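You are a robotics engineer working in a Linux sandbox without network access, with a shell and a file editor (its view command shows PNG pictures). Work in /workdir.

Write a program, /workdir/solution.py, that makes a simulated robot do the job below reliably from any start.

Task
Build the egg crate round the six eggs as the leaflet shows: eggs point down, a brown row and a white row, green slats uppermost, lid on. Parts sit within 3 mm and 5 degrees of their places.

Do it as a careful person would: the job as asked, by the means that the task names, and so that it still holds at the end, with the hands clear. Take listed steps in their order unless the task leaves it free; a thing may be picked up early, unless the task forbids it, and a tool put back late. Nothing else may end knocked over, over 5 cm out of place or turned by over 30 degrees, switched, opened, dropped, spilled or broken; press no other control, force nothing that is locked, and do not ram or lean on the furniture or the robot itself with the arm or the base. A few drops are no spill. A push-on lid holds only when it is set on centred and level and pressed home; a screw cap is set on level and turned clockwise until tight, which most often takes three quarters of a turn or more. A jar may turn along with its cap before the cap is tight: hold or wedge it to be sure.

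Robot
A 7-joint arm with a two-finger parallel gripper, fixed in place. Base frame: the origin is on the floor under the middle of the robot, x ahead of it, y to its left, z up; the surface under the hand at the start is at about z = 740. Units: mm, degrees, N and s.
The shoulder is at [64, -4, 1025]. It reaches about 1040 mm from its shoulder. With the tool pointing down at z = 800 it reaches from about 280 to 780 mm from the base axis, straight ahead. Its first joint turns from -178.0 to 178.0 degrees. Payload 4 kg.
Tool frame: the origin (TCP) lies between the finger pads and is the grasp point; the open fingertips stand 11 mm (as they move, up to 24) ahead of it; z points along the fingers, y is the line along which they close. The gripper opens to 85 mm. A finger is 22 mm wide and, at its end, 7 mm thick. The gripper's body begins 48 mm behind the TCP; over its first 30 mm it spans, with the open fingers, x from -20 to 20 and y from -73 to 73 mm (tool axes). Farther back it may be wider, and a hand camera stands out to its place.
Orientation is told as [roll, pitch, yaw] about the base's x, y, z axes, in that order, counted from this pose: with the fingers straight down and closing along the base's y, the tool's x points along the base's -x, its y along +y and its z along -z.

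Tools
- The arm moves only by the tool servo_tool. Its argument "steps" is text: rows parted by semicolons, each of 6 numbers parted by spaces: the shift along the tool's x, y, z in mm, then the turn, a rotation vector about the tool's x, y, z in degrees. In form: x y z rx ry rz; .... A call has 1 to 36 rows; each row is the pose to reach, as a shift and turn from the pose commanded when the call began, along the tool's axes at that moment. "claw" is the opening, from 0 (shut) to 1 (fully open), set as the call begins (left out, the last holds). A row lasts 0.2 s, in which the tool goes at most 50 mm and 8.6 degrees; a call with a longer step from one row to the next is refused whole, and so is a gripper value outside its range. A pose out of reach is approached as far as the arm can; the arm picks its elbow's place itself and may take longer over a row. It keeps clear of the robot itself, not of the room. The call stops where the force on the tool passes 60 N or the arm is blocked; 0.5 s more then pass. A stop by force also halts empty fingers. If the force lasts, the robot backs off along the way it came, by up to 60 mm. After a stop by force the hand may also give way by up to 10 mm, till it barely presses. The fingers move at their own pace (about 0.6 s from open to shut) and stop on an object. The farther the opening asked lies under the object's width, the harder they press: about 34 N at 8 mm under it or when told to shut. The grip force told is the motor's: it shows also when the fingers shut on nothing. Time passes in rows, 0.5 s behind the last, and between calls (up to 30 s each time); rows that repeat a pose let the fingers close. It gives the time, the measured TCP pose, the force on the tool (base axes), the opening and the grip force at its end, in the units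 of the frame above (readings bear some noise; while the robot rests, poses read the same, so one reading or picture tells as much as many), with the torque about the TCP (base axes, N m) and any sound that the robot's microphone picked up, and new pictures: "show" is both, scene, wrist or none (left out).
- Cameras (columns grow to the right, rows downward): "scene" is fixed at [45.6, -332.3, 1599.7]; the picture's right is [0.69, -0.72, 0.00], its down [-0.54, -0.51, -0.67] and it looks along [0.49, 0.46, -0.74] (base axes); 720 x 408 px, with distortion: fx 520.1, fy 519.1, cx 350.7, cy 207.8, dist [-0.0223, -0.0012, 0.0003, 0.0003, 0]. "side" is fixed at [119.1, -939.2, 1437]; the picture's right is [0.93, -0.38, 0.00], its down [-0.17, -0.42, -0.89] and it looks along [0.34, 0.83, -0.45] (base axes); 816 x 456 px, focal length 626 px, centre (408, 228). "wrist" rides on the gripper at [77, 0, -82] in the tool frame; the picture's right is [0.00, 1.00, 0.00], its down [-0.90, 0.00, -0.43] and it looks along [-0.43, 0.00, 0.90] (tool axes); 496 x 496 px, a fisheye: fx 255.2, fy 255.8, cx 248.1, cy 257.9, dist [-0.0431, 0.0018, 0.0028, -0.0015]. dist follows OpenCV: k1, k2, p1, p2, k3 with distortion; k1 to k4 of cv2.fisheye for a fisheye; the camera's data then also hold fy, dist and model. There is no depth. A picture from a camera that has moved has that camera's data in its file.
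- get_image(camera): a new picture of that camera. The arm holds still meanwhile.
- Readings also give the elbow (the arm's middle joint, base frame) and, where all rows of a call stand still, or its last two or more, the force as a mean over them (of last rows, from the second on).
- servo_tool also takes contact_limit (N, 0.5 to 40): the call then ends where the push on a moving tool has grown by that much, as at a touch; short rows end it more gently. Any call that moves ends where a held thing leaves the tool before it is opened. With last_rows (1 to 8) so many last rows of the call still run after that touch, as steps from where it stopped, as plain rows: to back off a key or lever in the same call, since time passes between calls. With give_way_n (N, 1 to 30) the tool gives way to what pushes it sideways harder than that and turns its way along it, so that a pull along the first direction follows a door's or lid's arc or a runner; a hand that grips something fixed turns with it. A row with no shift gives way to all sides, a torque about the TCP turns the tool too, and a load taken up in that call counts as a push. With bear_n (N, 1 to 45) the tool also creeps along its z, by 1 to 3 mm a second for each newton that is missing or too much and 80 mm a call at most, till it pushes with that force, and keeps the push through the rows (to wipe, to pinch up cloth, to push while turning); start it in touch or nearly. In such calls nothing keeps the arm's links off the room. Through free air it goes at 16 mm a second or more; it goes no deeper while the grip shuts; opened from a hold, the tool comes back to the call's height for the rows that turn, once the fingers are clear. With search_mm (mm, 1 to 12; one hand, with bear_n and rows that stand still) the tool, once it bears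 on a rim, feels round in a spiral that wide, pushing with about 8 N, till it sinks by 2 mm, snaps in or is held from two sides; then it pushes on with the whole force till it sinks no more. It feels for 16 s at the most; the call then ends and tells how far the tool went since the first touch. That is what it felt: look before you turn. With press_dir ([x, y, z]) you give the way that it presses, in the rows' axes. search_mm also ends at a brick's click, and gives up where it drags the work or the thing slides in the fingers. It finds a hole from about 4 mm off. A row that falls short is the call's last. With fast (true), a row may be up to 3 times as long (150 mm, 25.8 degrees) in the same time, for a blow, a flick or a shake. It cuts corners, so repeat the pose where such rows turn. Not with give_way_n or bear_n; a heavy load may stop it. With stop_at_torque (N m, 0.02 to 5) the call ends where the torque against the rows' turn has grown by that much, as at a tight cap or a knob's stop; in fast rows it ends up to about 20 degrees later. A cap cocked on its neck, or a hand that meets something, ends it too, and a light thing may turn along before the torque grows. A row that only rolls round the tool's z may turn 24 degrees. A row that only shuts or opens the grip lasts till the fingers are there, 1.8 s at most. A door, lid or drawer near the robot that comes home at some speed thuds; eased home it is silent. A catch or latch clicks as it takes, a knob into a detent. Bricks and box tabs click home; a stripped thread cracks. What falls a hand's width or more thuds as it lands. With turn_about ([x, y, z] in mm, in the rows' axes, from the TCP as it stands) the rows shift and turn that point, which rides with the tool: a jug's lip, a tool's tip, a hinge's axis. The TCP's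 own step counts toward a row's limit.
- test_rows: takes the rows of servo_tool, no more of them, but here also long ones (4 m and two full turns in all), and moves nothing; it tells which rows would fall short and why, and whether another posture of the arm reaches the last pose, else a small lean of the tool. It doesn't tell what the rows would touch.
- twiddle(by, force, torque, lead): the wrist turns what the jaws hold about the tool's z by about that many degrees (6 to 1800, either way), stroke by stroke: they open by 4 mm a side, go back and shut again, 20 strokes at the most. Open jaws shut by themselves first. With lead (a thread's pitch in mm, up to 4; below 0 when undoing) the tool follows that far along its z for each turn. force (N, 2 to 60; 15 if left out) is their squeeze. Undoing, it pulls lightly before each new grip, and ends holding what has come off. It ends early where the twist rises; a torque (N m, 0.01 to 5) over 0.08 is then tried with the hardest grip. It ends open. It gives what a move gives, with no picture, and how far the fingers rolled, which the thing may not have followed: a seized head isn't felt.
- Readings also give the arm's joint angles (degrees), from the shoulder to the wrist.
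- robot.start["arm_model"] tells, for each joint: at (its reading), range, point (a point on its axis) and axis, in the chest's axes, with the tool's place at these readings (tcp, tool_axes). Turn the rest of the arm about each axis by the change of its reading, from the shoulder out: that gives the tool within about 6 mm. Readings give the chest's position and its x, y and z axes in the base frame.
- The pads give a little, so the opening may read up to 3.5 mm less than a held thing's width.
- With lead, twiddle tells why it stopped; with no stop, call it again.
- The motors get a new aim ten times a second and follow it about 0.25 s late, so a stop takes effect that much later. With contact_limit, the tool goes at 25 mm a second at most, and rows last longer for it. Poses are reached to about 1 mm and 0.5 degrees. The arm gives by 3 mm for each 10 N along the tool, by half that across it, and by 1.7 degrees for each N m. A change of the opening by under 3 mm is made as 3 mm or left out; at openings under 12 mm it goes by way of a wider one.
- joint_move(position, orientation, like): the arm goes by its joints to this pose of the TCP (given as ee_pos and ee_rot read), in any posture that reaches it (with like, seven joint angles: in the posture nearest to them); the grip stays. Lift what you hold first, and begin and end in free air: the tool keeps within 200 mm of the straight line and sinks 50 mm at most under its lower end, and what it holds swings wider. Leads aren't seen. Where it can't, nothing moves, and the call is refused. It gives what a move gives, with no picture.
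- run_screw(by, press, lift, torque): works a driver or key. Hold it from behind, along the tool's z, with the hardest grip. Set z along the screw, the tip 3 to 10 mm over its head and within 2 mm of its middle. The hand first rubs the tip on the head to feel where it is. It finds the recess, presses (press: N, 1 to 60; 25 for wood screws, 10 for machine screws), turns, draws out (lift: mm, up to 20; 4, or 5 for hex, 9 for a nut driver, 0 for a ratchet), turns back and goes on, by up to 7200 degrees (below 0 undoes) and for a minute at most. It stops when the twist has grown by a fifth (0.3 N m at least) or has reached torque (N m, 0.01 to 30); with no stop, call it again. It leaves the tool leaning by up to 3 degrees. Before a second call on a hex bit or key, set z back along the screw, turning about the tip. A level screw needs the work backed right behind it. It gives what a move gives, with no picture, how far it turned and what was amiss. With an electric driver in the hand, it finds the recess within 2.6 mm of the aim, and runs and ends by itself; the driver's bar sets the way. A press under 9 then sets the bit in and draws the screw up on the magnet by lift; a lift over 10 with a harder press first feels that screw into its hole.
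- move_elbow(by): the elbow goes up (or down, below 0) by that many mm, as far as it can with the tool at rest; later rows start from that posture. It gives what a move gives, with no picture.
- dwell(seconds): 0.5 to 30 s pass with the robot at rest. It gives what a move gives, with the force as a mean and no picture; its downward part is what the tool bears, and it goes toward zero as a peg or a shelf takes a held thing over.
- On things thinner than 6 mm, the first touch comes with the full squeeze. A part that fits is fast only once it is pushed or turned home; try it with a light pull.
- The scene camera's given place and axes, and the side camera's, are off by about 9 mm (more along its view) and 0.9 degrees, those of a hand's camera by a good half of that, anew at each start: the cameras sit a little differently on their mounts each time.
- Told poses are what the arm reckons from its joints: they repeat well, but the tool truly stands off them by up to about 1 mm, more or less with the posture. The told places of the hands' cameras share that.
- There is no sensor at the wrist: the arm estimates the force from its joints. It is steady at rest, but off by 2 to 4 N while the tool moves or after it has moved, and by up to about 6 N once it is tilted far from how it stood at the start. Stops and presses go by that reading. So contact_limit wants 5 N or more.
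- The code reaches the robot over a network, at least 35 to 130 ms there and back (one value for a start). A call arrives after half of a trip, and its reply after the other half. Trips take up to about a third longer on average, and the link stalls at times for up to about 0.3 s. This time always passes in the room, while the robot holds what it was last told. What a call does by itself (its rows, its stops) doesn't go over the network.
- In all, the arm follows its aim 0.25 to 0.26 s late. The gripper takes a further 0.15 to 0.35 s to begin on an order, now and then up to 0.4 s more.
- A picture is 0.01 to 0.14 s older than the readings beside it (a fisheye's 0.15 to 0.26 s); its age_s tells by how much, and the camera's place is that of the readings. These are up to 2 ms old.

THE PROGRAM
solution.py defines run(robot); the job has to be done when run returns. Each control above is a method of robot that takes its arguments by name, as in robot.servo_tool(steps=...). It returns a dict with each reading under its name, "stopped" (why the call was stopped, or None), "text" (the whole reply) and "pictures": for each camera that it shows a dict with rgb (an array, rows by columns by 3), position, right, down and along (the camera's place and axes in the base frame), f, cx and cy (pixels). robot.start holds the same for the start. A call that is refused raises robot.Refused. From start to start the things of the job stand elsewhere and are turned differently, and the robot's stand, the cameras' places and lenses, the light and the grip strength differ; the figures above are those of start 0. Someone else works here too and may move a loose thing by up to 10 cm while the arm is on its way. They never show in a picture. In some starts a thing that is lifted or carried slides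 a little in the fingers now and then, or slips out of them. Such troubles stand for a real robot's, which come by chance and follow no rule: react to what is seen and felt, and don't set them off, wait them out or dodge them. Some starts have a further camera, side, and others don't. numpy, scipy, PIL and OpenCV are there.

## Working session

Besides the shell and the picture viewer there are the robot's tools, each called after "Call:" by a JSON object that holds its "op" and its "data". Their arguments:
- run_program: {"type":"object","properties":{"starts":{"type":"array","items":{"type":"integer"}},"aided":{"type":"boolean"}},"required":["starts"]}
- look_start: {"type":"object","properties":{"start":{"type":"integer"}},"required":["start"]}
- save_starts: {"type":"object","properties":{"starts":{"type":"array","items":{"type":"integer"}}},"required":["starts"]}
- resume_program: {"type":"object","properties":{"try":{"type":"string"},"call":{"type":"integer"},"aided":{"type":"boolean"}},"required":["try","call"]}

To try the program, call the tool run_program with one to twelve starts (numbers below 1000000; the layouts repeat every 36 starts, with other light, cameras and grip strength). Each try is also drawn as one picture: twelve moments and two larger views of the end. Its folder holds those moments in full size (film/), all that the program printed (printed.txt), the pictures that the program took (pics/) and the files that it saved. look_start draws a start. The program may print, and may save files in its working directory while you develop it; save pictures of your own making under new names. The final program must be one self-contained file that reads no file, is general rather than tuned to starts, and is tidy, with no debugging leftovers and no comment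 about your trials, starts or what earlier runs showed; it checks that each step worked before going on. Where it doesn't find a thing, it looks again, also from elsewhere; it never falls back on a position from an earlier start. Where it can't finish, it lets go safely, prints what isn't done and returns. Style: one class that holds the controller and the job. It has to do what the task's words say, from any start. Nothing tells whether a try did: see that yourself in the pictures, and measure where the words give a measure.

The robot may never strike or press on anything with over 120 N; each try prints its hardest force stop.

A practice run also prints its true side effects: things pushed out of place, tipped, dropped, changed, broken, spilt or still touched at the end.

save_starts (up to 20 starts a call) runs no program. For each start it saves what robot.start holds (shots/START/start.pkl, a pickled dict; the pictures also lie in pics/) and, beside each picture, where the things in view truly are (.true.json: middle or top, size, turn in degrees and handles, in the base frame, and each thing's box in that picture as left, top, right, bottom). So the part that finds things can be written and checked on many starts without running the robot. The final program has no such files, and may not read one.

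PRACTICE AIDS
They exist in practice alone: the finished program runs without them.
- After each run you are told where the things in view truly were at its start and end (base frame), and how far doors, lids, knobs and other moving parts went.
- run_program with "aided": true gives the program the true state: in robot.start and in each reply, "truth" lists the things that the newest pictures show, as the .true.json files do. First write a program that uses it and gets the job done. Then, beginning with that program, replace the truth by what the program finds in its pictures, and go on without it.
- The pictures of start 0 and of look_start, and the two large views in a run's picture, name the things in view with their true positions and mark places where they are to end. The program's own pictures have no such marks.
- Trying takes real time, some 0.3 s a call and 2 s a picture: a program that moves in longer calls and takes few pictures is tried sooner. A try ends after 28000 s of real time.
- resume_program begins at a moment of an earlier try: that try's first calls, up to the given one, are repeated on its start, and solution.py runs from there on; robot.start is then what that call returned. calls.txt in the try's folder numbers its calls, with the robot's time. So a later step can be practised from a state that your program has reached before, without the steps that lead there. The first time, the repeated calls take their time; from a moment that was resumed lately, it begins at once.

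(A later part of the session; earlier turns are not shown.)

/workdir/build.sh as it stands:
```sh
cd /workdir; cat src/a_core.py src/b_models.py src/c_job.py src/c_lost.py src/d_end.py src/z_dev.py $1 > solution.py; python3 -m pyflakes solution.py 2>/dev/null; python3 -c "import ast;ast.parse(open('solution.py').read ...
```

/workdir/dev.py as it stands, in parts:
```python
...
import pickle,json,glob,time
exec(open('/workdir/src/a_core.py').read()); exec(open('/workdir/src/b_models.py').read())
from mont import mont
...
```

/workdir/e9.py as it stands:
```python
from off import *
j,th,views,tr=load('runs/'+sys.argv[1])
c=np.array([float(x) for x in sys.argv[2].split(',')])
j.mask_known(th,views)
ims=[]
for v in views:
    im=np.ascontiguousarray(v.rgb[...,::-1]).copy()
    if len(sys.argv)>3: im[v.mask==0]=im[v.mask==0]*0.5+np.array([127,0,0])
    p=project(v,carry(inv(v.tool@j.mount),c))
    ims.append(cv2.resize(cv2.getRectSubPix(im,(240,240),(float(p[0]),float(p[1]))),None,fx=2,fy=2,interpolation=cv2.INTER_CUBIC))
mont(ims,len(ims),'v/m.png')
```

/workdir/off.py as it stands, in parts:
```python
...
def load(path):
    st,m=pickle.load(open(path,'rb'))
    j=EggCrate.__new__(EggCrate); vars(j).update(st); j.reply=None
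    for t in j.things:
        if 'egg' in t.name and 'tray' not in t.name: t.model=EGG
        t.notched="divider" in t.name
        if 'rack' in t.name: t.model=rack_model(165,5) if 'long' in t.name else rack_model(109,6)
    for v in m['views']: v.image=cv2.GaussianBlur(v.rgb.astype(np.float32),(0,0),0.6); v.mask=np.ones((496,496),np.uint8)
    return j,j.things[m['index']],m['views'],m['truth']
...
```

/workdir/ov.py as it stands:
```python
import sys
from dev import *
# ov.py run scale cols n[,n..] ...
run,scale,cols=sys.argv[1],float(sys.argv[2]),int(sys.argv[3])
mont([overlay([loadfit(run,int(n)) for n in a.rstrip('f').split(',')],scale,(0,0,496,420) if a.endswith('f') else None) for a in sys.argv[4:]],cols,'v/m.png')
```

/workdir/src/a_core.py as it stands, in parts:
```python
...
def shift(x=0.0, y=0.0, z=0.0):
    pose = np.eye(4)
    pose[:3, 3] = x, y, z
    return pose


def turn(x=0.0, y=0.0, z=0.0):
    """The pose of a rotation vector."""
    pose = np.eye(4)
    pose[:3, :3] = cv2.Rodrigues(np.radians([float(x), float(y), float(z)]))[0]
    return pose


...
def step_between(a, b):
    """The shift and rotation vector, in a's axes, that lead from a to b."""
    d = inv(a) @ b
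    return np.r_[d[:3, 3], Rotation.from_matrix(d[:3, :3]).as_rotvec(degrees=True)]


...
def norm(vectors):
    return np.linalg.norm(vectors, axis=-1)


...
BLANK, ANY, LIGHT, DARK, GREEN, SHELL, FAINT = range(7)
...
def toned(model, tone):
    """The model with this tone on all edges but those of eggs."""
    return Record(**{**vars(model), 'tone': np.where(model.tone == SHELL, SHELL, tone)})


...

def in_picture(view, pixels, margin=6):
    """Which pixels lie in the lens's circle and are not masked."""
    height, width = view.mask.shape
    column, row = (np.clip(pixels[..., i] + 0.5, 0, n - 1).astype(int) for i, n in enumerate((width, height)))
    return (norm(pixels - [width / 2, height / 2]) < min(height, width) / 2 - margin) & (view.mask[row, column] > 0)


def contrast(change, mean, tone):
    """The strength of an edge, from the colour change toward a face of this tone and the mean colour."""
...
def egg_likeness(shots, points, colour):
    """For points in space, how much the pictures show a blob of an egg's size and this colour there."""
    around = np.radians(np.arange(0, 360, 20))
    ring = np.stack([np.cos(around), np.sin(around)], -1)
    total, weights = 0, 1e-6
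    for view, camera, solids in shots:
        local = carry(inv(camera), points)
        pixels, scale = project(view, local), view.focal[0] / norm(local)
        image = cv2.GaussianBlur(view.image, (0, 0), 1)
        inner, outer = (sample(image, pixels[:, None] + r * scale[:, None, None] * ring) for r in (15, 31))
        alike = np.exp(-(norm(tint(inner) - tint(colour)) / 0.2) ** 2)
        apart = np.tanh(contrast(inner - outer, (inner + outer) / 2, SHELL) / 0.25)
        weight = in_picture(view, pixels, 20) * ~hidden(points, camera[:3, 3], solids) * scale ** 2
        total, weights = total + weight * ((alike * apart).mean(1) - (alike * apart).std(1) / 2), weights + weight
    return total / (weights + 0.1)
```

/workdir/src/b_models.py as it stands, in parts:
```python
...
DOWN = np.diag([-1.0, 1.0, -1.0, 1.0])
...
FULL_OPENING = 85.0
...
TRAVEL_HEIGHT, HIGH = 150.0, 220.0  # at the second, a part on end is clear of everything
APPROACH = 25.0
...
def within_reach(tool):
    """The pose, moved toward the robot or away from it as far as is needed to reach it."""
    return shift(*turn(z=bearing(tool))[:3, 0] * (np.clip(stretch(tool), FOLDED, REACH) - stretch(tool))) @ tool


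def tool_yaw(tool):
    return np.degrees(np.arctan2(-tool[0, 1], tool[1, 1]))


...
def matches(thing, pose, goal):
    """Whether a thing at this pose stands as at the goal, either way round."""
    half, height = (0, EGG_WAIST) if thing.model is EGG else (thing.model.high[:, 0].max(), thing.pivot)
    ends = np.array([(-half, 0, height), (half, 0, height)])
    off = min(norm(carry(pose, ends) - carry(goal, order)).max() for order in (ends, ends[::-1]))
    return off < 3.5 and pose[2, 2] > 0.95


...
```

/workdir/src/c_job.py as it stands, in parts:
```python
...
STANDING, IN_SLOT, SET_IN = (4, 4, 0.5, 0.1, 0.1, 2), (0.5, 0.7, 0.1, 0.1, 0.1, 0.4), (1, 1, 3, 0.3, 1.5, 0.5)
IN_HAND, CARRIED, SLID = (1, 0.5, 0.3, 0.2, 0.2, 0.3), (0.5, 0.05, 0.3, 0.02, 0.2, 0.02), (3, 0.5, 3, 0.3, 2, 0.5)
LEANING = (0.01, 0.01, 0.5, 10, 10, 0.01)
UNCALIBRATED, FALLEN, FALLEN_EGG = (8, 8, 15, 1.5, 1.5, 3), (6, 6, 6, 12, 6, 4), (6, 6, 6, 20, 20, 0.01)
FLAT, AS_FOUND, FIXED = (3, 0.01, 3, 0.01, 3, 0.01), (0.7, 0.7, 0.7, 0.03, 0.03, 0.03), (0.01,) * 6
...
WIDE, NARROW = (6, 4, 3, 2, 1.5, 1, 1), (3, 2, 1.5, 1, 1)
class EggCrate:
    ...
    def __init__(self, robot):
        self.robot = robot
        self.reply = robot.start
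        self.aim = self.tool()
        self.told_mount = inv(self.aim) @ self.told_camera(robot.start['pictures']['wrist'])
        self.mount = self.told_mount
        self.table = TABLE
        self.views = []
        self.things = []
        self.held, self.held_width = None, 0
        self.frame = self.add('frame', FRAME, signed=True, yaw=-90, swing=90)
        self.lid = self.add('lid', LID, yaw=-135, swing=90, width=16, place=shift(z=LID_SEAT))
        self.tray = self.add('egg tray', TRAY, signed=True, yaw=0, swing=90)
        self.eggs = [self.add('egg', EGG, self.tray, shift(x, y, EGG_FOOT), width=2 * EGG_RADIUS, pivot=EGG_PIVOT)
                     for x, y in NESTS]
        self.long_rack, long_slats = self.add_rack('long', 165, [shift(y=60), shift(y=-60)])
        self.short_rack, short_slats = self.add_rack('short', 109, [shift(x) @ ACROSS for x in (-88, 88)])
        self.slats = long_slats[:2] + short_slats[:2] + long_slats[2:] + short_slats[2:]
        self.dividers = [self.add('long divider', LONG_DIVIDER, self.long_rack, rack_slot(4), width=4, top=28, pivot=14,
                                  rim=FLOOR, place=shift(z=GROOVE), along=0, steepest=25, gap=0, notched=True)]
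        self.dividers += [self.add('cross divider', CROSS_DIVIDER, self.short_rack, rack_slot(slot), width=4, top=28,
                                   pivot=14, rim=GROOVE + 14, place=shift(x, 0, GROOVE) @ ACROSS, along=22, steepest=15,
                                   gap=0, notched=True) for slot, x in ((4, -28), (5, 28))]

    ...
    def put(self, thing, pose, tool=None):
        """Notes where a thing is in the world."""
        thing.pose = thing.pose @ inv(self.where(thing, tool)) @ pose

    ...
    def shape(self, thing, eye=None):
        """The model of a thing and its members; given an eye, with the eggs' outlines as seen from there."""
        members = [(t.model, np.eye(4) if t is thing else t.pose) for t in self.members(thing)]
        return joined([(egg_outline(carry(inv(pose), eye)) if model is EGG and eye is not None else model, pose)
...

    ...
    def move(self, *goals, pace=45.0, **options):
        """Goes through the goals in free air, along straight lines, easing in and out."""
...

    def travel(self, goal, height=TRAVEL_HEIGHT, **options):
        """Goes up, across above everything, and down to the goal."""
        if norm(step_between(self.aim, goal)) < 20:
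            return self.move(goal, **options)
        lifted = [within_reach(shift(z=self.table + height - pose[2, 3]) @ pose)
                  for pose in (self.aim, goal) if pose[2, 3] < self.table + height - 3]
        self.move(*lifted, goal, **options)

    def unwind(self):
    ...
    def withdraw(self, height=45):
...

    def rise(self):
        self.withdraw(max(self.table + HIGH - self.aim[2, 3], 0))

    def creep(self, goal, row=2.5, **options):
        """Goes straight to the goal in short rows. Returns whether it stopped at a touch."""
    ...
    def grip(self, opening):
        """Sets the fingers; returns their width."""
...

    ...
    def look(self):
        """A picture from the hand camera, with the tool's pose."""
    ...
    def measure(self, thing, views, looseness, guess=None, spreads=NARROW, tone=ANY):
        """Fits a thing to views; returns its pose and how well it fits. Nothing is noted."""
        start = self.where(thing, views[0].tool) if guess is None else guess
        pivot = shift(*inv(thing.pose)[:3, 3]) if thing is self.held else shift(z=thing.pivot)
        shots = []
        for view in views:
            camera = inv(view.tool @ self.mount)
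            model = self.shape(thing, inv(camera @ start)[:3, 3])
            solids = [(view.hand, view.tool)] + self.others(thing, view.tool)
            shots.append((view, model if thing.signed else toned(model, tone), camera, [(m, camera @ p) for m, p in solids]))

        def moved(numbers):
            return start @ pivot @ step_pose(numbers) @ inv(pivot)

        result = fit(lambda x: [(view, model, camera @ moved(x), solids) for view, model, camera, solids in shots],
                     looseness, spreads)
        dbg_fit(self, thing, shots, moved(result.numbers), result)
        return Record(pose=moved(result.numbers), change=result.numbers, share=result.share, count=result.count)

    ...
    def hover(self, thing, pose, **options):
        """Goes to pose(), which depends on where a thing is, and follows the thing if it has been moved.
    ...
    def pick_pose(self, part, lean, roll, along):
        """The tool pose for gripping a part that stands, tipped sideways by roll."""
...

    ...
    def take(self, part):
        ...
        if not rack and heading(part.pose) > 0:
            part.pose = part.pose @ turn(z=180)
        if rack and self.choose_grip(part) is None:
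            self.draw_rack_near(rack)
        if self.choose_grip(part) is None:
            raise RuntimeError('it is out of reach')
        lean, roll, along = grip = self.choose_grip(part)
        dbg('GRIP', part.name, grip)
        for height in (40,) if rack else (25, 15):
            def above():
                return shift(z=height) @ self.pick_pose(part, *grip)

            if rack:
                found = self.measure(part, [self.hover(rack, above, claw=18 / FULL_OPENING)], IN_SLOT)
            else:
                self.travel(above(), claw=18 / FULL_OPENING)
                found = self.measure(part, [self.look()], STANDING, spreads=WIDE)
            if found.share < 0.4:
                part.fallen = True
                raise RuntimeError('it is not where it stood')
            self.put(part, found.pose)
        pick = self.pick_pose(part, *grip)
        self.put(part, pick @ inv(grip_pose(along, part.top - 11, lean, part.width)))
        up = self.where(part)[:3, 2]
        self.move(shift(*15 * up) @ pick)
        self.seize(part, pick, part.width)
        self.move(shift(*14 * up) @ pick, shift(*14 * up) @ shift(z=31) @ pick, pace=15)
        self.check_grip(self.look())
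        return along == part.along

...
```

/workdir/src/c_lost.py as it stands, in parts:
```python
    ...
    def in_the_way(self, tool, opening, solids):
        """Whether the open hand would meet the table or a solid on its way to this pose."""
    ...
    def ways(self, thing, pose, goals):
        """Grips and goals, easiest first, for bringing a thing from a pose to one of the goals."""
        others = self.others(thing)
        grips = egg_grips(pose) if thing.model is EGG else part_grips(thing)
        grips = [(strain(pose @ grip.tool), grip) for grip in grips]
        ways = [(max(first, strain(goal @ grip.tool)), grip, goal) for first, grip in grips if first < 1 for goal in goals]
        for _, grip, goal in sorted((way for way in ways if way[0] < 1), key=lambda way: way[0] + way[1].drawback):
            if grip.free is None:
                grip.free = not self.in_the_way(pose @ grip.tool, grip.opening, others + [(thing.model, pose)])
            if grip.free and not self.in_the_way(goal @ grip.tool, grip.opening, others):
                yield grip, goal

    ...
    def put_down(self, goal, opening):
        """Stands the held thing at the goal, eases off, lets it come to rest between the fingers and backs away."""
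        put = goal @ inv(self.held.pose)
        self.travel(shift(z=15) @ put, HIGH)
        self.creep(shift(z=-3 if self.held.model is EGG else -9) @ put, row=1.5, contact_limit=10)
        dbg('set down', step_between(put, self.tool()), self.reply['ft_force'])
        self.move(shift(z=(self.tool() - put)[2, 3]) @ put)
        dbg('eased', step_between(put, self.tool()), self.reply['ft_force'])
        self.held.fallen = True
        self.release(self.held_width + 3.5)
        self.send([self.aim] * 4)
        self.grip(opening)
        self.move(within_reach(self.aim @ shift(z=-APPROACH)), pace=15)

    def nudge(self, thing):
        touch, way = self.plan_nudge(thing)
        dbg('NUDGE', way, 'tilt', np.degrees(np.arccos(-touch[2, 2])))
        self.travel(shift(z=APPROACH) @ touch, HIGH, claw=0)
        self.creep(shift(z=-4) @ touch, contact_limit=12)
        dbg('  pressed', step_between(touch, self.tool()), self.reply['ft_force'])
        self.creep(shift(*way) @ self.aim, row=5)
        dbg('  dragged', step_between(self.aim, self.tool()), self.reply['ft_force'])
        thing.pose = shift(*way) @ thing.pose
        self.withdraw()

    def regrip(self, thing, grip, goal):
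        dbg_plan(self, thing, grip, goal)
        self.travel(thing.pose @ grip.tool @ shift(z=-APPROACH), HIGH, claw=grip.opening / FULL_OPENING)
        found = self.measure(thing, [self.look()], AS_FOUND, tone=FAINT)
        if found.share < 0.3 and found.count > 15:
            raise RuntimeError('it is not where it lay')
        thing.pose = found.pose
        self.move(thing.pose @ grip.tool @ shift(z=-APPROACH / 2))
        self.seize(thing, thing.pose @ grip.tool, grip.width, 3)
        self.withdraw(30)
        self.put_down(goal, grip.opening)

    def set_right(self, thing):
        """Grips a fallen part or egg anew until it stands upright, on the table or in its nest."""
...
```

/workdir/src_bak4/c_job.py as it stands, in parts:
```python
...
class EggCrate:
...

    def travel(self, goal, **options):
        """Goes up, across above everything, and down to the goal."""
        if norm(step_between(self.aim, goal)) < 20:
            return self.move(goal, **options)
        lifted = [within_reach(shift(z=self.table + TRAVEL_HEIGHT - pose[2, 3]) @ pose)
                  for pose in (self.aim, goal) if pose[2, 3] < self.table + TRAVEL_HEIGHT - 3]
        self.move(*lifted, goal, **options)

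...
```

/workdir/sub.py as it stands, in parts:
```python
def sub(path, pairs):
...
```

```bash
cd /workdir && grep -h 'LATE short' runs/026_start3[79]/dbg.txt | sed 's/.*joint angles/J/; s/| joints allow.*//' | awk 'NR%4==1' | cut -c1-250; grep -B3 'not where it stood' runs/026_start39/dbg.txt | grep fit | cut -c1-150; python3 e2.py '026*37/drop5.pkl' '026*37/drop9.pkl'
```

```text
J: [32.5, 55.6, -12.7, 47.5, 0.3, 117.1, -15.9] | elbow: [355.2, 180.9, 1264.0] | out of reach, approached as far as the arm can: row 12 (row 12: joint 6 at its end (1 is at the shoulder); short by 8.0 mm and 2.0 degrees) 
J: [32.7, 55.9, -11.1, 46.9, -2.6, 117.5, -17.7] | elbow: [355.9, 182.8, 1262.1] | out of reach, approached as far as the arm can: row 12 (row 12: joint 6 at its end (1 is at the shoulder); short by 11.0 mm and 3.0 degrees) 
J: [-2.8, 71.7, -2.2, 3.2, 28.3, 108.5, 84.1] | elbow: [459.0, -25.2, 1157.1] | out of reach, approached as far as the arm can: row 12 (row 12: joint 4 at its end (1 is at the shoulder); short by 1.0 mm and 3.0 degrees) 
J: [52.3, 54.9, 10.8, 48.0, 1.6, 117.5, 16.1] | elbow: [275.0, 269.9, 1266.0] | out of reach, approached as far as the arm can: row 16 (row 16: joint 6 at its end (1 is at the shoulder); short by 11.0 mm and 3.0 degrees) 
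J: [52.7, 55.2, 10.5, 48.0, 2.8, 117.7, 16.9] | elbow: [274.1, 272.0, 1264.0] | out of reach, approached as far as the arm can: row 16 (row 16: joint 6 at its end (1 is at the shoulder); short by 11.0 mm and 3.0 degrees) 
  fit 35 view 31 long divider [-0.09 -0.29 -0.01  0.01 -0.   -0.94] share 0.39/182
  fit 38 view 37 long divider [-0.46 -0.65 -0.02  0.01 -0.   -0.55] share 0.39/183
  fit 41 view 43 long divider [-0.39  0.07 -0.02  0.02 -0.   -1.03] share 0.45/181
  fit 42 view 44 long divider [ 0.18  0.09 -0.01  0.    0.   -1.89] share 0.23/165
  fit 45 view 50 long divider [-0.06 -0.14  0.    0.01  0.   -1.05] share 0.44/182
  fit 46 view 51 long divider [-0.23 -0.86 -0.   -0.    0.   -1.71] share 0.22/165
  fit 49 view 57 long divider [-0.18 -0.3  -0.02  0.01 -0.   -1.13] share 0.50/182
  fit 50 view 58 long divider [ 0.18  0.43  0.01 -0.   -0.    0.63] share 0.31/165
start37/drop5 brown egg 0.21/132 [587. 120. 775.] tilt 87 p-87 | err [-24.3  96.1   0. ] 20 T 0 2 0 faces 44/60 d0.26 (y75 t50 s0.71) (y95 t40 s0.67) [ 611. -118.] [0. 0. 1.]
start37/drop9 brown egg 0.92/100 [610.  23. 778.] tilt 27 p25 | err [-0.9 -1.3  2.8] 20 T 0 2 1 faces 43/59 d0.02 (y175 t10 s0.47) (y78 t37 s0.50) [ 611. -118.] [0. 0. 1.]
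```

```bash
cd /workdir && python3 e9.py 026_start37/drop5.pkl 611,24,778 m && cp v/m.png v/a.png && python3 ov.py 026_start39 1.5 3 41 42 50 && python3 - <<'E'
import cv2,numpy as np
a=cv2.imread('/workdir/v/a.png'); b=cv2.imread('/workdir/v/m.png'); b=cv2.resize(b,None,fx=a.shape[1]/b.shape[1],fy=a.shape[1]/b.shape[1])
cv2.imwrite('/workdir/v/m.png',np.vstack([a,b[:, :a.shape[1]]]))
E
```

```text
(no output)
```

View /workdir/v/m.png

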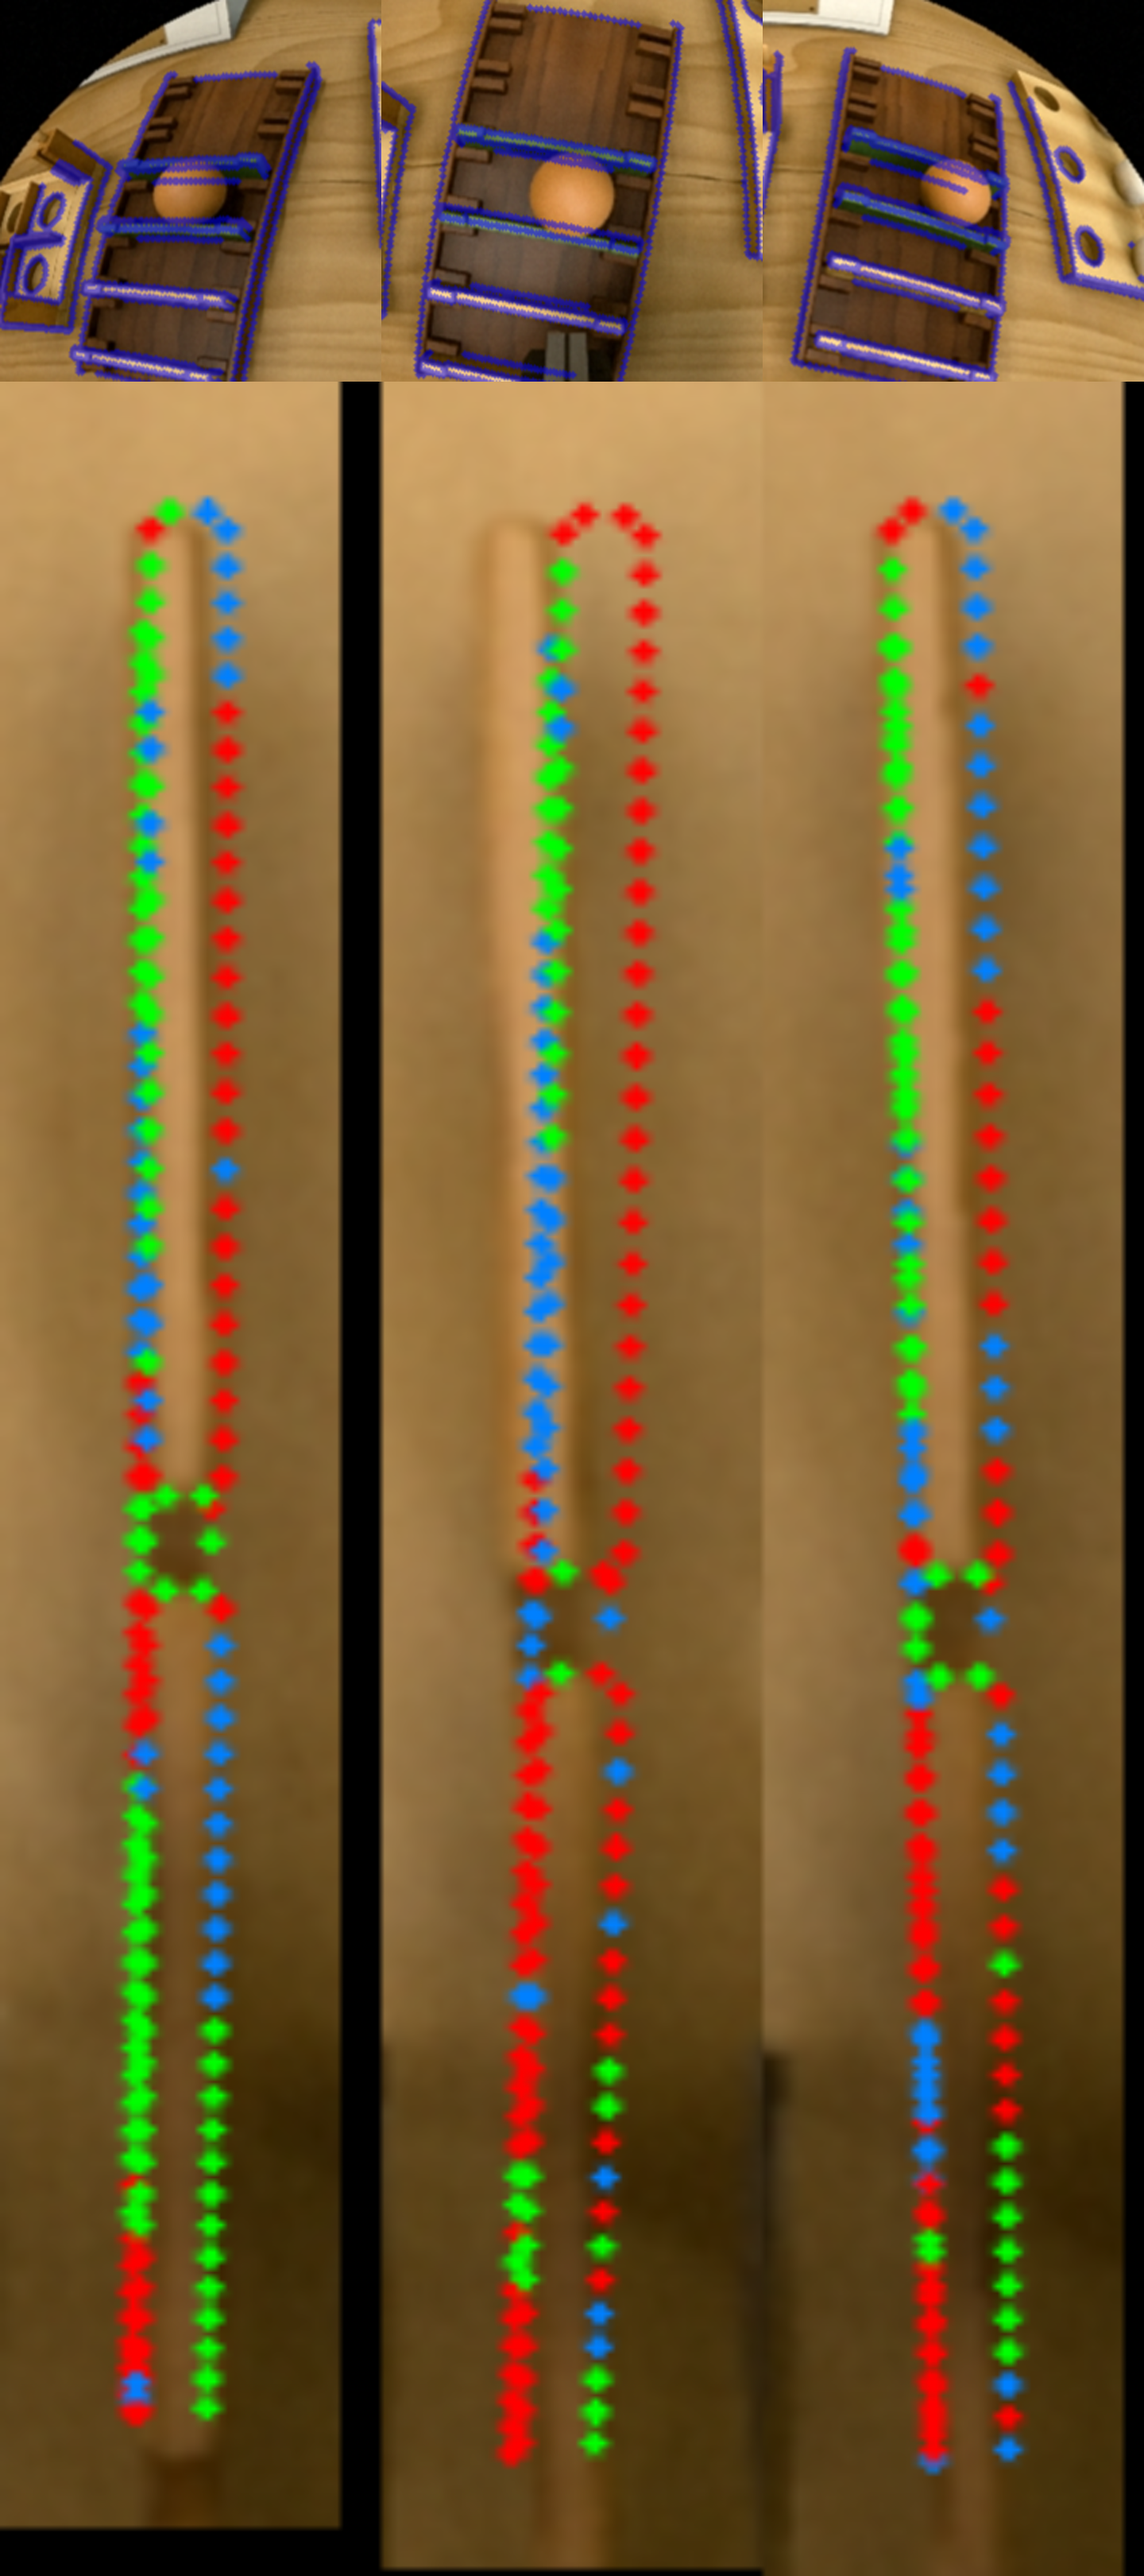

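```bash
cd /workdir && python3 - <<'E'
from sub import sub
sub('src/a_core.py',[('''def in_picture(view, pixels, margin=6):
    """Which pixels lie in the lens's circle and are not masked."""
    height, width = view.mask.shape
    column, row = (np.clip(pixels[..., i] + 0.5, 0, n - 1).astype(int) for i, n in enumerate((width, height)))
    return (norm(pixels - [width / 2, height / 2]) < min(height, width) / 2 - margin) & (view.mask[row, column] > 0)
''','''def in_lens(view, pixels, margin):
    size = np.array(view.mask.shape[::-1])
    return norm(pixels - size / 2) < size.min() / 2 - margin


def in_picture(view, pixels, margin=6):
    """Which pixels lie in the lens's circle and are not masked."""
    column, row = (np.clip(pixels[..., i] + 0.5, 0, n - 1).astype(int) for i, n in enumerate(view.mask.shape[::-1]))
    return in_lens(view, pixels, margin) & (view.mask[row, column] > 0)
'''),
('weight = in_picture(view, pixels, 20) *','weight = in_lens(view, pixels, 20) *'),
('''        apart = np.tanh(contrast(inner - outer, (inner + outer) / 2, SHELL) / 0.25)
''','''        marks = alike * np.tanh(contrast(inner - outer, (inner + outer) / 2, SHELL) / 0.25)
'''),
('((alike * apart).mean(1) - (alike * apart).std(1) / 2)','(marks.mean(1) - marks.std(1) / 2)')])
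sub('src/b_models.py',[('return off < 3.5 and pose','return off < 4.5 and pose')])
sub('src/c_job.py',[('''    def travel(self, goal, height=TRAVEL_HEIGHT, **options):''','''    def travel(self, goal, **options):'''),
('''        lifted = [within_reach(shift(z=self.table + height - pose[2, 3]) @ pose)
                  for pose in (self.aim, goal) if pose[2, 3] < self.table + height - 3]
        self.move(*lifted, goal, **options)
''','''        height = self.table + TRAVEL_HEIGHT
        lifted = [within_reach(shift(z=height - pose[2, 3]) @ pose) for pose in (self.aim, goal) if pose[2, 3] < height - 3]
        self.move(*lifted, goal, **options)

    def aloft(self, pose):
        """The tool upright and high over a pose."""
        return within_reach(shift(*pose[:2, 3], self.table + HIGH) @ turn(z=tool_yaw(pose)) @ DOWN)

    def rise(self):
        if self.aim[2, 3] < self.table + HIGH - 45:
            self.withdraw()
        self.move(self.aloft(self.aim))

    def swoop(self, goal, **options):
        """Like travel, for a hand that leans far or holds a part on end."""
        self.rise()
        self.move(self.aloft(goal), within_reach(shift(z=40) @ goal), goal, **options)
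'''),
('''    def rise(self):
        self.withdraw(max(self.table + HIGH - self.aim[2, 3], 0))

''',''),
('''            shots.append((view, model if thing.signed else toned(model, tone), camera, [(m, camera @ p) for m, p in solids]))
''','''            model = model if thing.signed or tone is None else toned(model, tone)
            shots.append((view, model, camera, [(m, camera @ p) for m, p in solids]))
'''),
('''        for height in (40,) if rack else (25, 15):
            def above():
                return shift(z=height) @ self.pick_pose(part, *grip)

            if rack:
                found = self.measure(part, [self.hover(rack, above, claw=18 / FULL_OPENING)], IN_SLOT)
            else:
                self.travel(above(), claw=18 / FULL_OPENING)
                found = self.measure(part, [self.look()], STANDING, spreads=WIDE)
            if found.share < 0.4:
                part.fallen = True
                raise RuntimeError('it is not where it stood')
            self.put(part, found.pose)
''','''
        def above():
            return shift(z=40) @ self.pick_pose(part, *grip)

        if rack:
            found = self.measure(part, [self.hover(rack, above, claw=18 / FULL_OPENING)], IN_SLOT)
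        else:
            self.travel(above(), claw=18 / FULL_OPENING)
            found = self.measure(part, [self.look()], ON_TABLE, tone=None)
        if found.share > 0.4:
            self.put(part, found.pose)
        elif rack:
            part.fallen = True
            raise RuntimeError('it is not where it stood')
'''),
('''LEANING = (0.01, 0.01, 0.5, 10, 10, 0.01)
''','''LEANING, ON_TABLE = (0.01, 0.01, 0.5, 10, 10, 0.01), (1, 1, 0.1, 0.1, 0.1, 0.5)
''')])
sub('src/c_lost.py',[('self.travel(shift(z=15) @ put, HIGH)','self.swoop(shift(z=15) @ put)'),
('self.travel(shift(z=APPROACH) @ touch, HIGH, claw=0)','self.swoop(shift(z=APPROACH) @ touch, claw=0)'),
('''        self.travel(thing.pose @ grip.tool @ shift(z=-APPROACH), HIGH, claw=grip.opening / FULL_OPENING)
''','''        self.failed.append(thing.pose @ grip.tool)
        self.swoop(thing.pose @ grip.tool @ shift(z=-APPROACH), claw=grip.opening / FULL_OPENING)
'''),
('''        self.withdraw(30)
        self.put_down(goal, grip.opening)
''','''        self.put_down(goal, grip.opening)
        self.failed.pop()
'''),
('''                grip.free = not self.in_the_way(pose @ grip.tool, grip.opening, others + [(thing.model, pose)])
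''','''                grip.free = (all(norm(step_between(tool, pose @ grip.tool)) > 12 for tool in self.failed)
                             and not self.in_the_way(pose @ grip.tool, grip.opening, others + [(thing.model, pose)]))
''')])
sub('src/c_job.py',[('''        self.things = []
''','''        self.things = []
        self.failed = []  # tool poses of grips on fallen things that have not worked
''')])
sub('off.py',[('j.reply=None','j.reply=None; j.failed=[]')])
E
python3 e2.py '026*37/drop5.pkl' '026*37/drop12.pkl' '026*39/drop9.pkl' '017*55/drop*'; grep -n "withdraw\|rise()" src/*.py | cut -c1-140
```

```text
start37/drop12 white egg 0.87/162 [665. -28. 790.] tilt 6 p-6 | err [  89.4 -213.    14.6] 0 T 0 3 1 faces 43/59 d0.00 (y-177 t10 s0.38) (y-161 t16 s0.39) [ 691. -188.] [0. 0. 1.]
start55/drop1 white egg 0.32/127 [576.  -7. 783.] tilt 145 p-31 | err [ -69.7 -177.4    6.8] 8 T 0 2 1 faces 43/59 d-0.00 (y178 t20 s0.58) (y91 t35 s0.80) [ 583. -121.] [-1.  0.  0.]
start37/drop5 brown egg 0.81/97 [610.  24. 777.] tilt 27 p-27 | err [-0.6  0.2  2.5] 20 T 0 2 1 faces 43/59 d-0.00 (y-173 t0 s0.21) (y-115 t27 s0.50) [ 611. -118.] [0. 0. 1.]
start39/drop9 brown egg 0.90/160 [598. 146. 765.] tilt 134 p-34 | err [-0.8 -0.9  0.2] 132 T 0 2 1 faces 44/60 d0.21 (y-129 t20 s0.71) (y80 t25 s0.57) [ 707. -121.] [-1.  0.  0.]
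src/c_job.py:167:            self.withdraw()
src/c_job.py:172:        self.rise()
src/c_job.py:178:            self.rise()
src/c_job.py:190:    def withdraw(self, height=45):
src/c_job.py:417:        self.withdraw()
src/c_job.py:457:        self.withdraw()
src/c_job.py:747:        self.withdraw(30)
src/c_job.py:760:        self.withdraw(60)
src/c_lost.py:230:        self.withdraw()
src/d_end.py:57:                self.withdraw()
src/d_end.py:59:            self.withdraw(120)
```

```bash
cd /workdir && ls -l --time-style=full-iso runs/026_start37/film.png runs/026_start39/film.png runs/026_start37/drop1.pkl runs/026_start37/drop19.pkl runs/021_start45/film.png runs/021_start45/solution.py | cut -c24-; du -sh runs; df -h . | tail -1; sed -i 's/^SEED=0/SEED=1/' x9.py; sh build.sh x9.py
```

```text
t 1635128 1970-01-01 00:00:00.000000000 +0000 runs/021_start45/film.png
t   74010 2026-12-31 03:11:49.840442325 +0000 runs/021_start45/solution.py
t 3739587 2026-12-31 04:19:08.481096834 +0000 runs/026_start37/drop1.pkl
t 3740642 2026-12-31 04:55:57.655765049 +0000 runs/026_start37/drop19.pkl
t 1532849 1970-01-01 00:00:00.000000000 +0000 runs/026_start37/film.png
t 1609604 1970-01-01 00:00:00.000000000 +0000 runs/026_start39/film.png
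4.5G	runs
/dev/vda        252G  6.1G   76G   8% /
```

Call:
{"op": "run_program", "data": {"starts": [41,43,48,50], "aided": true}}

```text
start 41: the simulator could not run this start; take another

start 43: the program ran to its end; ended at 5162 s after 2186 calls; force stops 0; side effects: none; picture: runs/027_start43/film.png
truly, at the start (base frame, mm): egg crate frame middle [651.0, 241.0, 786.0], turned -101.0 degrees; long slat middle [535.0, 463.0, 763.0], turned -86.0 degrees; short slat middle [540.0, 45.0, 763.0], turned -90.0 degrees; long slat middle [579.0, 466.0, 763.0], turned -86.0 degrees; short slat middle [584.0, 45.0, 763.0], turned -90.0 degrees; long slat middle [623.0, 469.0, 763.0], turned -86.0 degrees; short slat middle [628.0, 45.0, 763.0], turned -90.0 degrees; long slat middle [667.0, 472.0, 763.0], turned -86.0 degrees; short slat middle [672.0, 45.0, 763.0], turned -90.0 degrees; long divider middle [710.0, 475.0, 762.0], turned -86.0 degrees; cross divider middle [716.0, 45.0, 762.0], turned -90.0 degrees; cross divider middle [760.0, 45.0, 762.0], turned -90.0 degrees; brown egg middle [535.0, -68.0, 776.0], turned -88.0 degrees; brown egg middle [611.0, -66.0, 776.0], turned -88.0 degrees; brown egg middle [687.0, -63.0, 776.0], turned -88.0 degrees; white egg middle [538.0, -144.0, 776.0], turned -88.0 degrees
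truly, at the end (base frame, mm): egg crate frame middle [646.0, 247.0, 786.0], turned -103.0 degrees; long slat middle [704.0, 233.0, 773.0], turned -103.0 degrees; short slat middle [666.0, 333.0, 773.0], turned 167.0 degrees; long slat middle [587.0, 261.0, 806.0], turned -103.0 degrees; short slat middle [625.0, 162.0, 773.0], turned 167.0 degrees; long slat middle [704.0, 233.0, 803.0], turned -103.0 degrees; short slat middle [666.0, 333.0, 809.0], turned 167.0 degrees; long slat middle [590.0, 301.0, 791.0], turned -142.0 degrees; short slat middle [625.0, 162.0, 803.0], turned 167.0 degrees; long divider middle [646.0, 247.0, 760.0], turned -103.0 degrees; cross divider middle [652.0, 275.0, 760.0], turned -13.0 degrees; cross divider middle [353.0, 238.0, 742.0], turned -89.0 degrees; brown egg middle [619.0, 253.0, 775.0], turned -115.0 degrees; brown egg middle [605.0, 199.0, 775.0], turned -88.0 degrees; brown egg middle [635.0, 303.0, 776.0], turned 59.0 degrees; white egg middle [686.0, 295.0, 775.0], turned -28.0 degrees
The long divider: dropped.
The long divider: it cannot be gripped where it lies.
The cross divider: dropped.
The cross divider: it is not where it lay.
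The cross divider: dropped.
The cross divider: it is not where it lay.
The cross divider: the fingers missed it.
The cross divider: the fingers missed it.
The cross divider: the fingers missed it.
The cross divider: the fingers missed it.
The cross divider: the fingers missed it.
The cross divider: the fingers missed it.
The brown egg: dropped.
The brown egg: dropped.
The brown egg: dropped.
The brown egg: the fingers missed it.
The brown egg: the fingers missed it.
The brown egg: the fingers missed it.
The brown egg: the fingers missed it.
The long plain slat: dropped.
The long plain slat: dropped.
The long plain slat: it does not go down.
The long plain slat: it does not go down.
The long plain slat: it does not go down.
The long plain slat: it does not go down.
The long plain slat: it does not go down.
The long plain slat: it does not go down.
The long plain slat: it does not go down.
The short plain slat: dropped.
The short plain slat: it is not where it lay.
The long green slat: dropped.
The long green slat: it does not go down.
The short green slat: it does not go down.
The short green slat: it does not go down.
The short green slat: it does not go down.
The short green slat: it does not sit at its place.
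The short green slat: dropped.

start 48: the program ran to its end; ended at 2795 s after 1246 calls; force stops 0; side effects: none; picture: runs/027_start48/film.png
truly, at the start (base frame, mm): egg crate frame middle [631.0, 231.0, 786.0], turned -83.0 degrees; long slat middle [593.0, 451.0, 763.0], turned -85.0 degrees; short slat middle [494.0, 9.0, 763.0], turned -85.0 degrees; long slat middle [637.0, 455.0, 763.0], turned -85.0 degrees; short slat middle [538.0, 13.0, 763.0], turned -85.0 degrees; long slat middle [681.0, 460.0, 763.0], turned -85.0 degrees; short slat middle [582.0, 17.0, 763.0], turned -85.0 degrees; long slat middle [725.0, 464.0, 763.0], turned -85.0 degrees; short slat middle [625.0, 21.0, 763.0], turned -85.0 degrees; long divider middle [769.0, 468.0, 762.0], turned -85.0 degrees; cross divider middle [669.0, 25.0, 762.0], turned -85.0 degrees; cross divider middle [713.0, 29.0, 762.0], turned -85.0 degrees; brown egg middle [545.0, -115.0, 776.0], turned -92.0 degrees; brown egg middle [621.0, -117.0, 776.0], turned -92.0 degrees; brown egg middle [697.0, -120.0, 776.0], turned -92.0 degrees; white egg middle [542.0, -191.0, 776.0], turned -92.0 degrees
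truly, at the end (base frame, mm): egg crate frame middle [632.0, 236.0, 786.0], turned -83.0 degrees; long slat middle [692.0, 244.0, 773.0], turned -83.0 degrees; short slat middle [621.0, 323.0, 773.0], turned -173.0 degrees; long slat middle [573.0, 228.0, 773.0], turned -83.0 degrees; short slat middle [644.0, 149.0, 773.0], turned -173.0 degrees; long slat middle [692.0, 244.0, 803.0], turned -83.0 degrees; short slat middle [627.0, 262.0, 784.0], turned -173.0 degrees; long slat middle [573.0, 229.0, 803.0], turned -83.0 degrees; short slat middle [644.0, 149.0, 803.0], turned -173.0 degrees; long divider middle [632.0, 236.0, 760.0], turned -83.0 degrees; cross divider middle [629.0, 263.0, 760.0], turned -173.0 degrees; cross divider middle [636.0, 208.0, 760.0], turned -173.0 degrees; brown egg middle [597.0, 288.0, 775.0], turned -128.0 degrees; brown egg middle [605.0, 232.0, 775.0], turned -128.0 degrees; brown egg middle [612.0, 177.0, 775.0], turned 142.0 degrees; white egg middle [667.0, 184.0, 775.0], turned -8.0 degrees
The long divider: dropped.
The long divider: it has slipped out of the fingers.
The long divider: it is not where it lay.
The cross divider: dropped.
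The cross divider: the arm is held back.
The brown egg: dropped.
The brown egg: it has slipped out of the fingers.
The white egg: dropped.
The white egg: dropped.
The short plain slat: dropped.
The short plain slat: it has slipped out of the fingers.
The long green slat: dropped.
The long green slat: it has slipped out of the fingers.
The short green slat: dropped.
The short green slat: it cannot be gripped where it lies.
The short green slat: it cannot be gripped where it lies.
The short green slat: it cannot be gripped where it lies.
The short green slat: it cannot be gripped where it lies.
The short green slat: it cannot be gripped where it lies.
The short green slat: it cannot be gripped where it lies.
The short green slat: it cannot be gripped where it lies.
The short green slat: it does not go down.

start 50: the program ran to its end; ended at 5137 s after 2270 calls; force stops 0; side effects: none; picture: runs/027_start50/film.png
truly, at the start (base frame, mm): egg crate frame middle [605.0, 233.0, 786.0], turned -89.0 degrees; long slat middle [534.0, 480.0, 763.0], turned -99.0 degrees; short slat middle [526.0, 45.0, 763.0], turned -90.0 degrees; long slat middle [577.0, 474.0, 763.0], turned -99.0 degrees; short slat middle [570.0, 45.0, 763.0], turned -90.0 degrees; long slat middle [621.0, 467.0, 763.0], turned -99.0 degrees; short slat middle [614.0, 44.0, 763.0], turned -90.0 degrees; long slat middle [664.0, 461.0, 763.0], turned -99.0 degrees; short slat middle [658.0, 44.0, 763.0], turned -90.0 degrees; long divider middle [708.0, 454.0, 762.0], turned -99.0 degrees; cross divider middle [702.0, 44.0, 762.0], turned -90.0 degrees; cross divider middle [746.0, 44.0, 762.0], turned -90.0 degrees; brown egg middle [588.0, -86.0, 776.0], turned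 -127.0 degrees; brown egg middle [649.0, -132.0, 776.0], turned -127.0 degrees; brown egg middle [709.0, -177.0, 776.0], turned -127.0 degrees; white egg middle [542.0, -147.0, 776.0], turned -127.0 degrees
truly, at the end (base frame, mm): egg crate frame middle [603.0, 243.0, 786.0], turned -89.0 degrees; long slat middle [360.0, 300.0, 755.0], turned -120.0 degrees; short slat middle [400.0, 218.0, 743.0], turned -114.0 degrees; long slat middle [543.0, 242.0, 773.0], turned -89.0 degrees; short slat middle [569.0, 45.0, 763.0], turned -90.0 degrees; long slat middle [621.0, 467.0, 763.0], turned -98.0 degrees; short slat middle [614.0, 44.0, 763.0], turned -90.0 degrees; long slat middle [665.0, 460.0, 763.0], turned -99.0 degrees; short slat middle [658.0, 44.0, 763.0], turned -90.0 degrees; long divider middle [756.0, 440.0, 742.0], turned -103.0 degrees; cross divider middle [602.0, 271.0, 760.0], turned -179.0 degrees; cross divider middle [603.0, 215.0, 760.0], turned -179.0 degrees; brown egg middle [576.0, 187.0, 775.0], turned 106.0 degrees; brown egg middle [575.0, 243.0, 775.0], turned -164.0 degrees; brown egg middle [574.0, 299.0, 775.0], turned 16.0 degrees; white egg middle [630.0, 299.0, 775.0], turned -74.0 degrees
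The long divider: dropped.
The long divider: the fingers missed it.
The long divider: the fingers missed it.
The long divider: the fingers missed it.
The long divider: the fingers missed it.
The long divider: it cannot be gripped where it lies.
The long divider: the fingers missed it.
The long divider: the fingers missed it.
The cross divider: it does not sit in the fingers as it should.
The long plain slat: dropped.
The long plain slat: it does not stay upright.
The long plain slat: it does not stay upright.
The long plain slat: it does not stay upright.
The long plain slat: it does not stay upright.
The long plain slat: it does not stay upright.
The long plain slat: it does not stay upright.
The long plain slat: it does not stay upright.
The short plain slat: dropped.
The short plain slat: the arm is held back.
The short plain slat: the arm fell short.
The short plain slat: the arm fell short.
The short plain slat: the arm fell short.
The short plain slat: the arm fell short.
The short plain slat: the arm fell short.
The short plain slat: the arm fell short.
```

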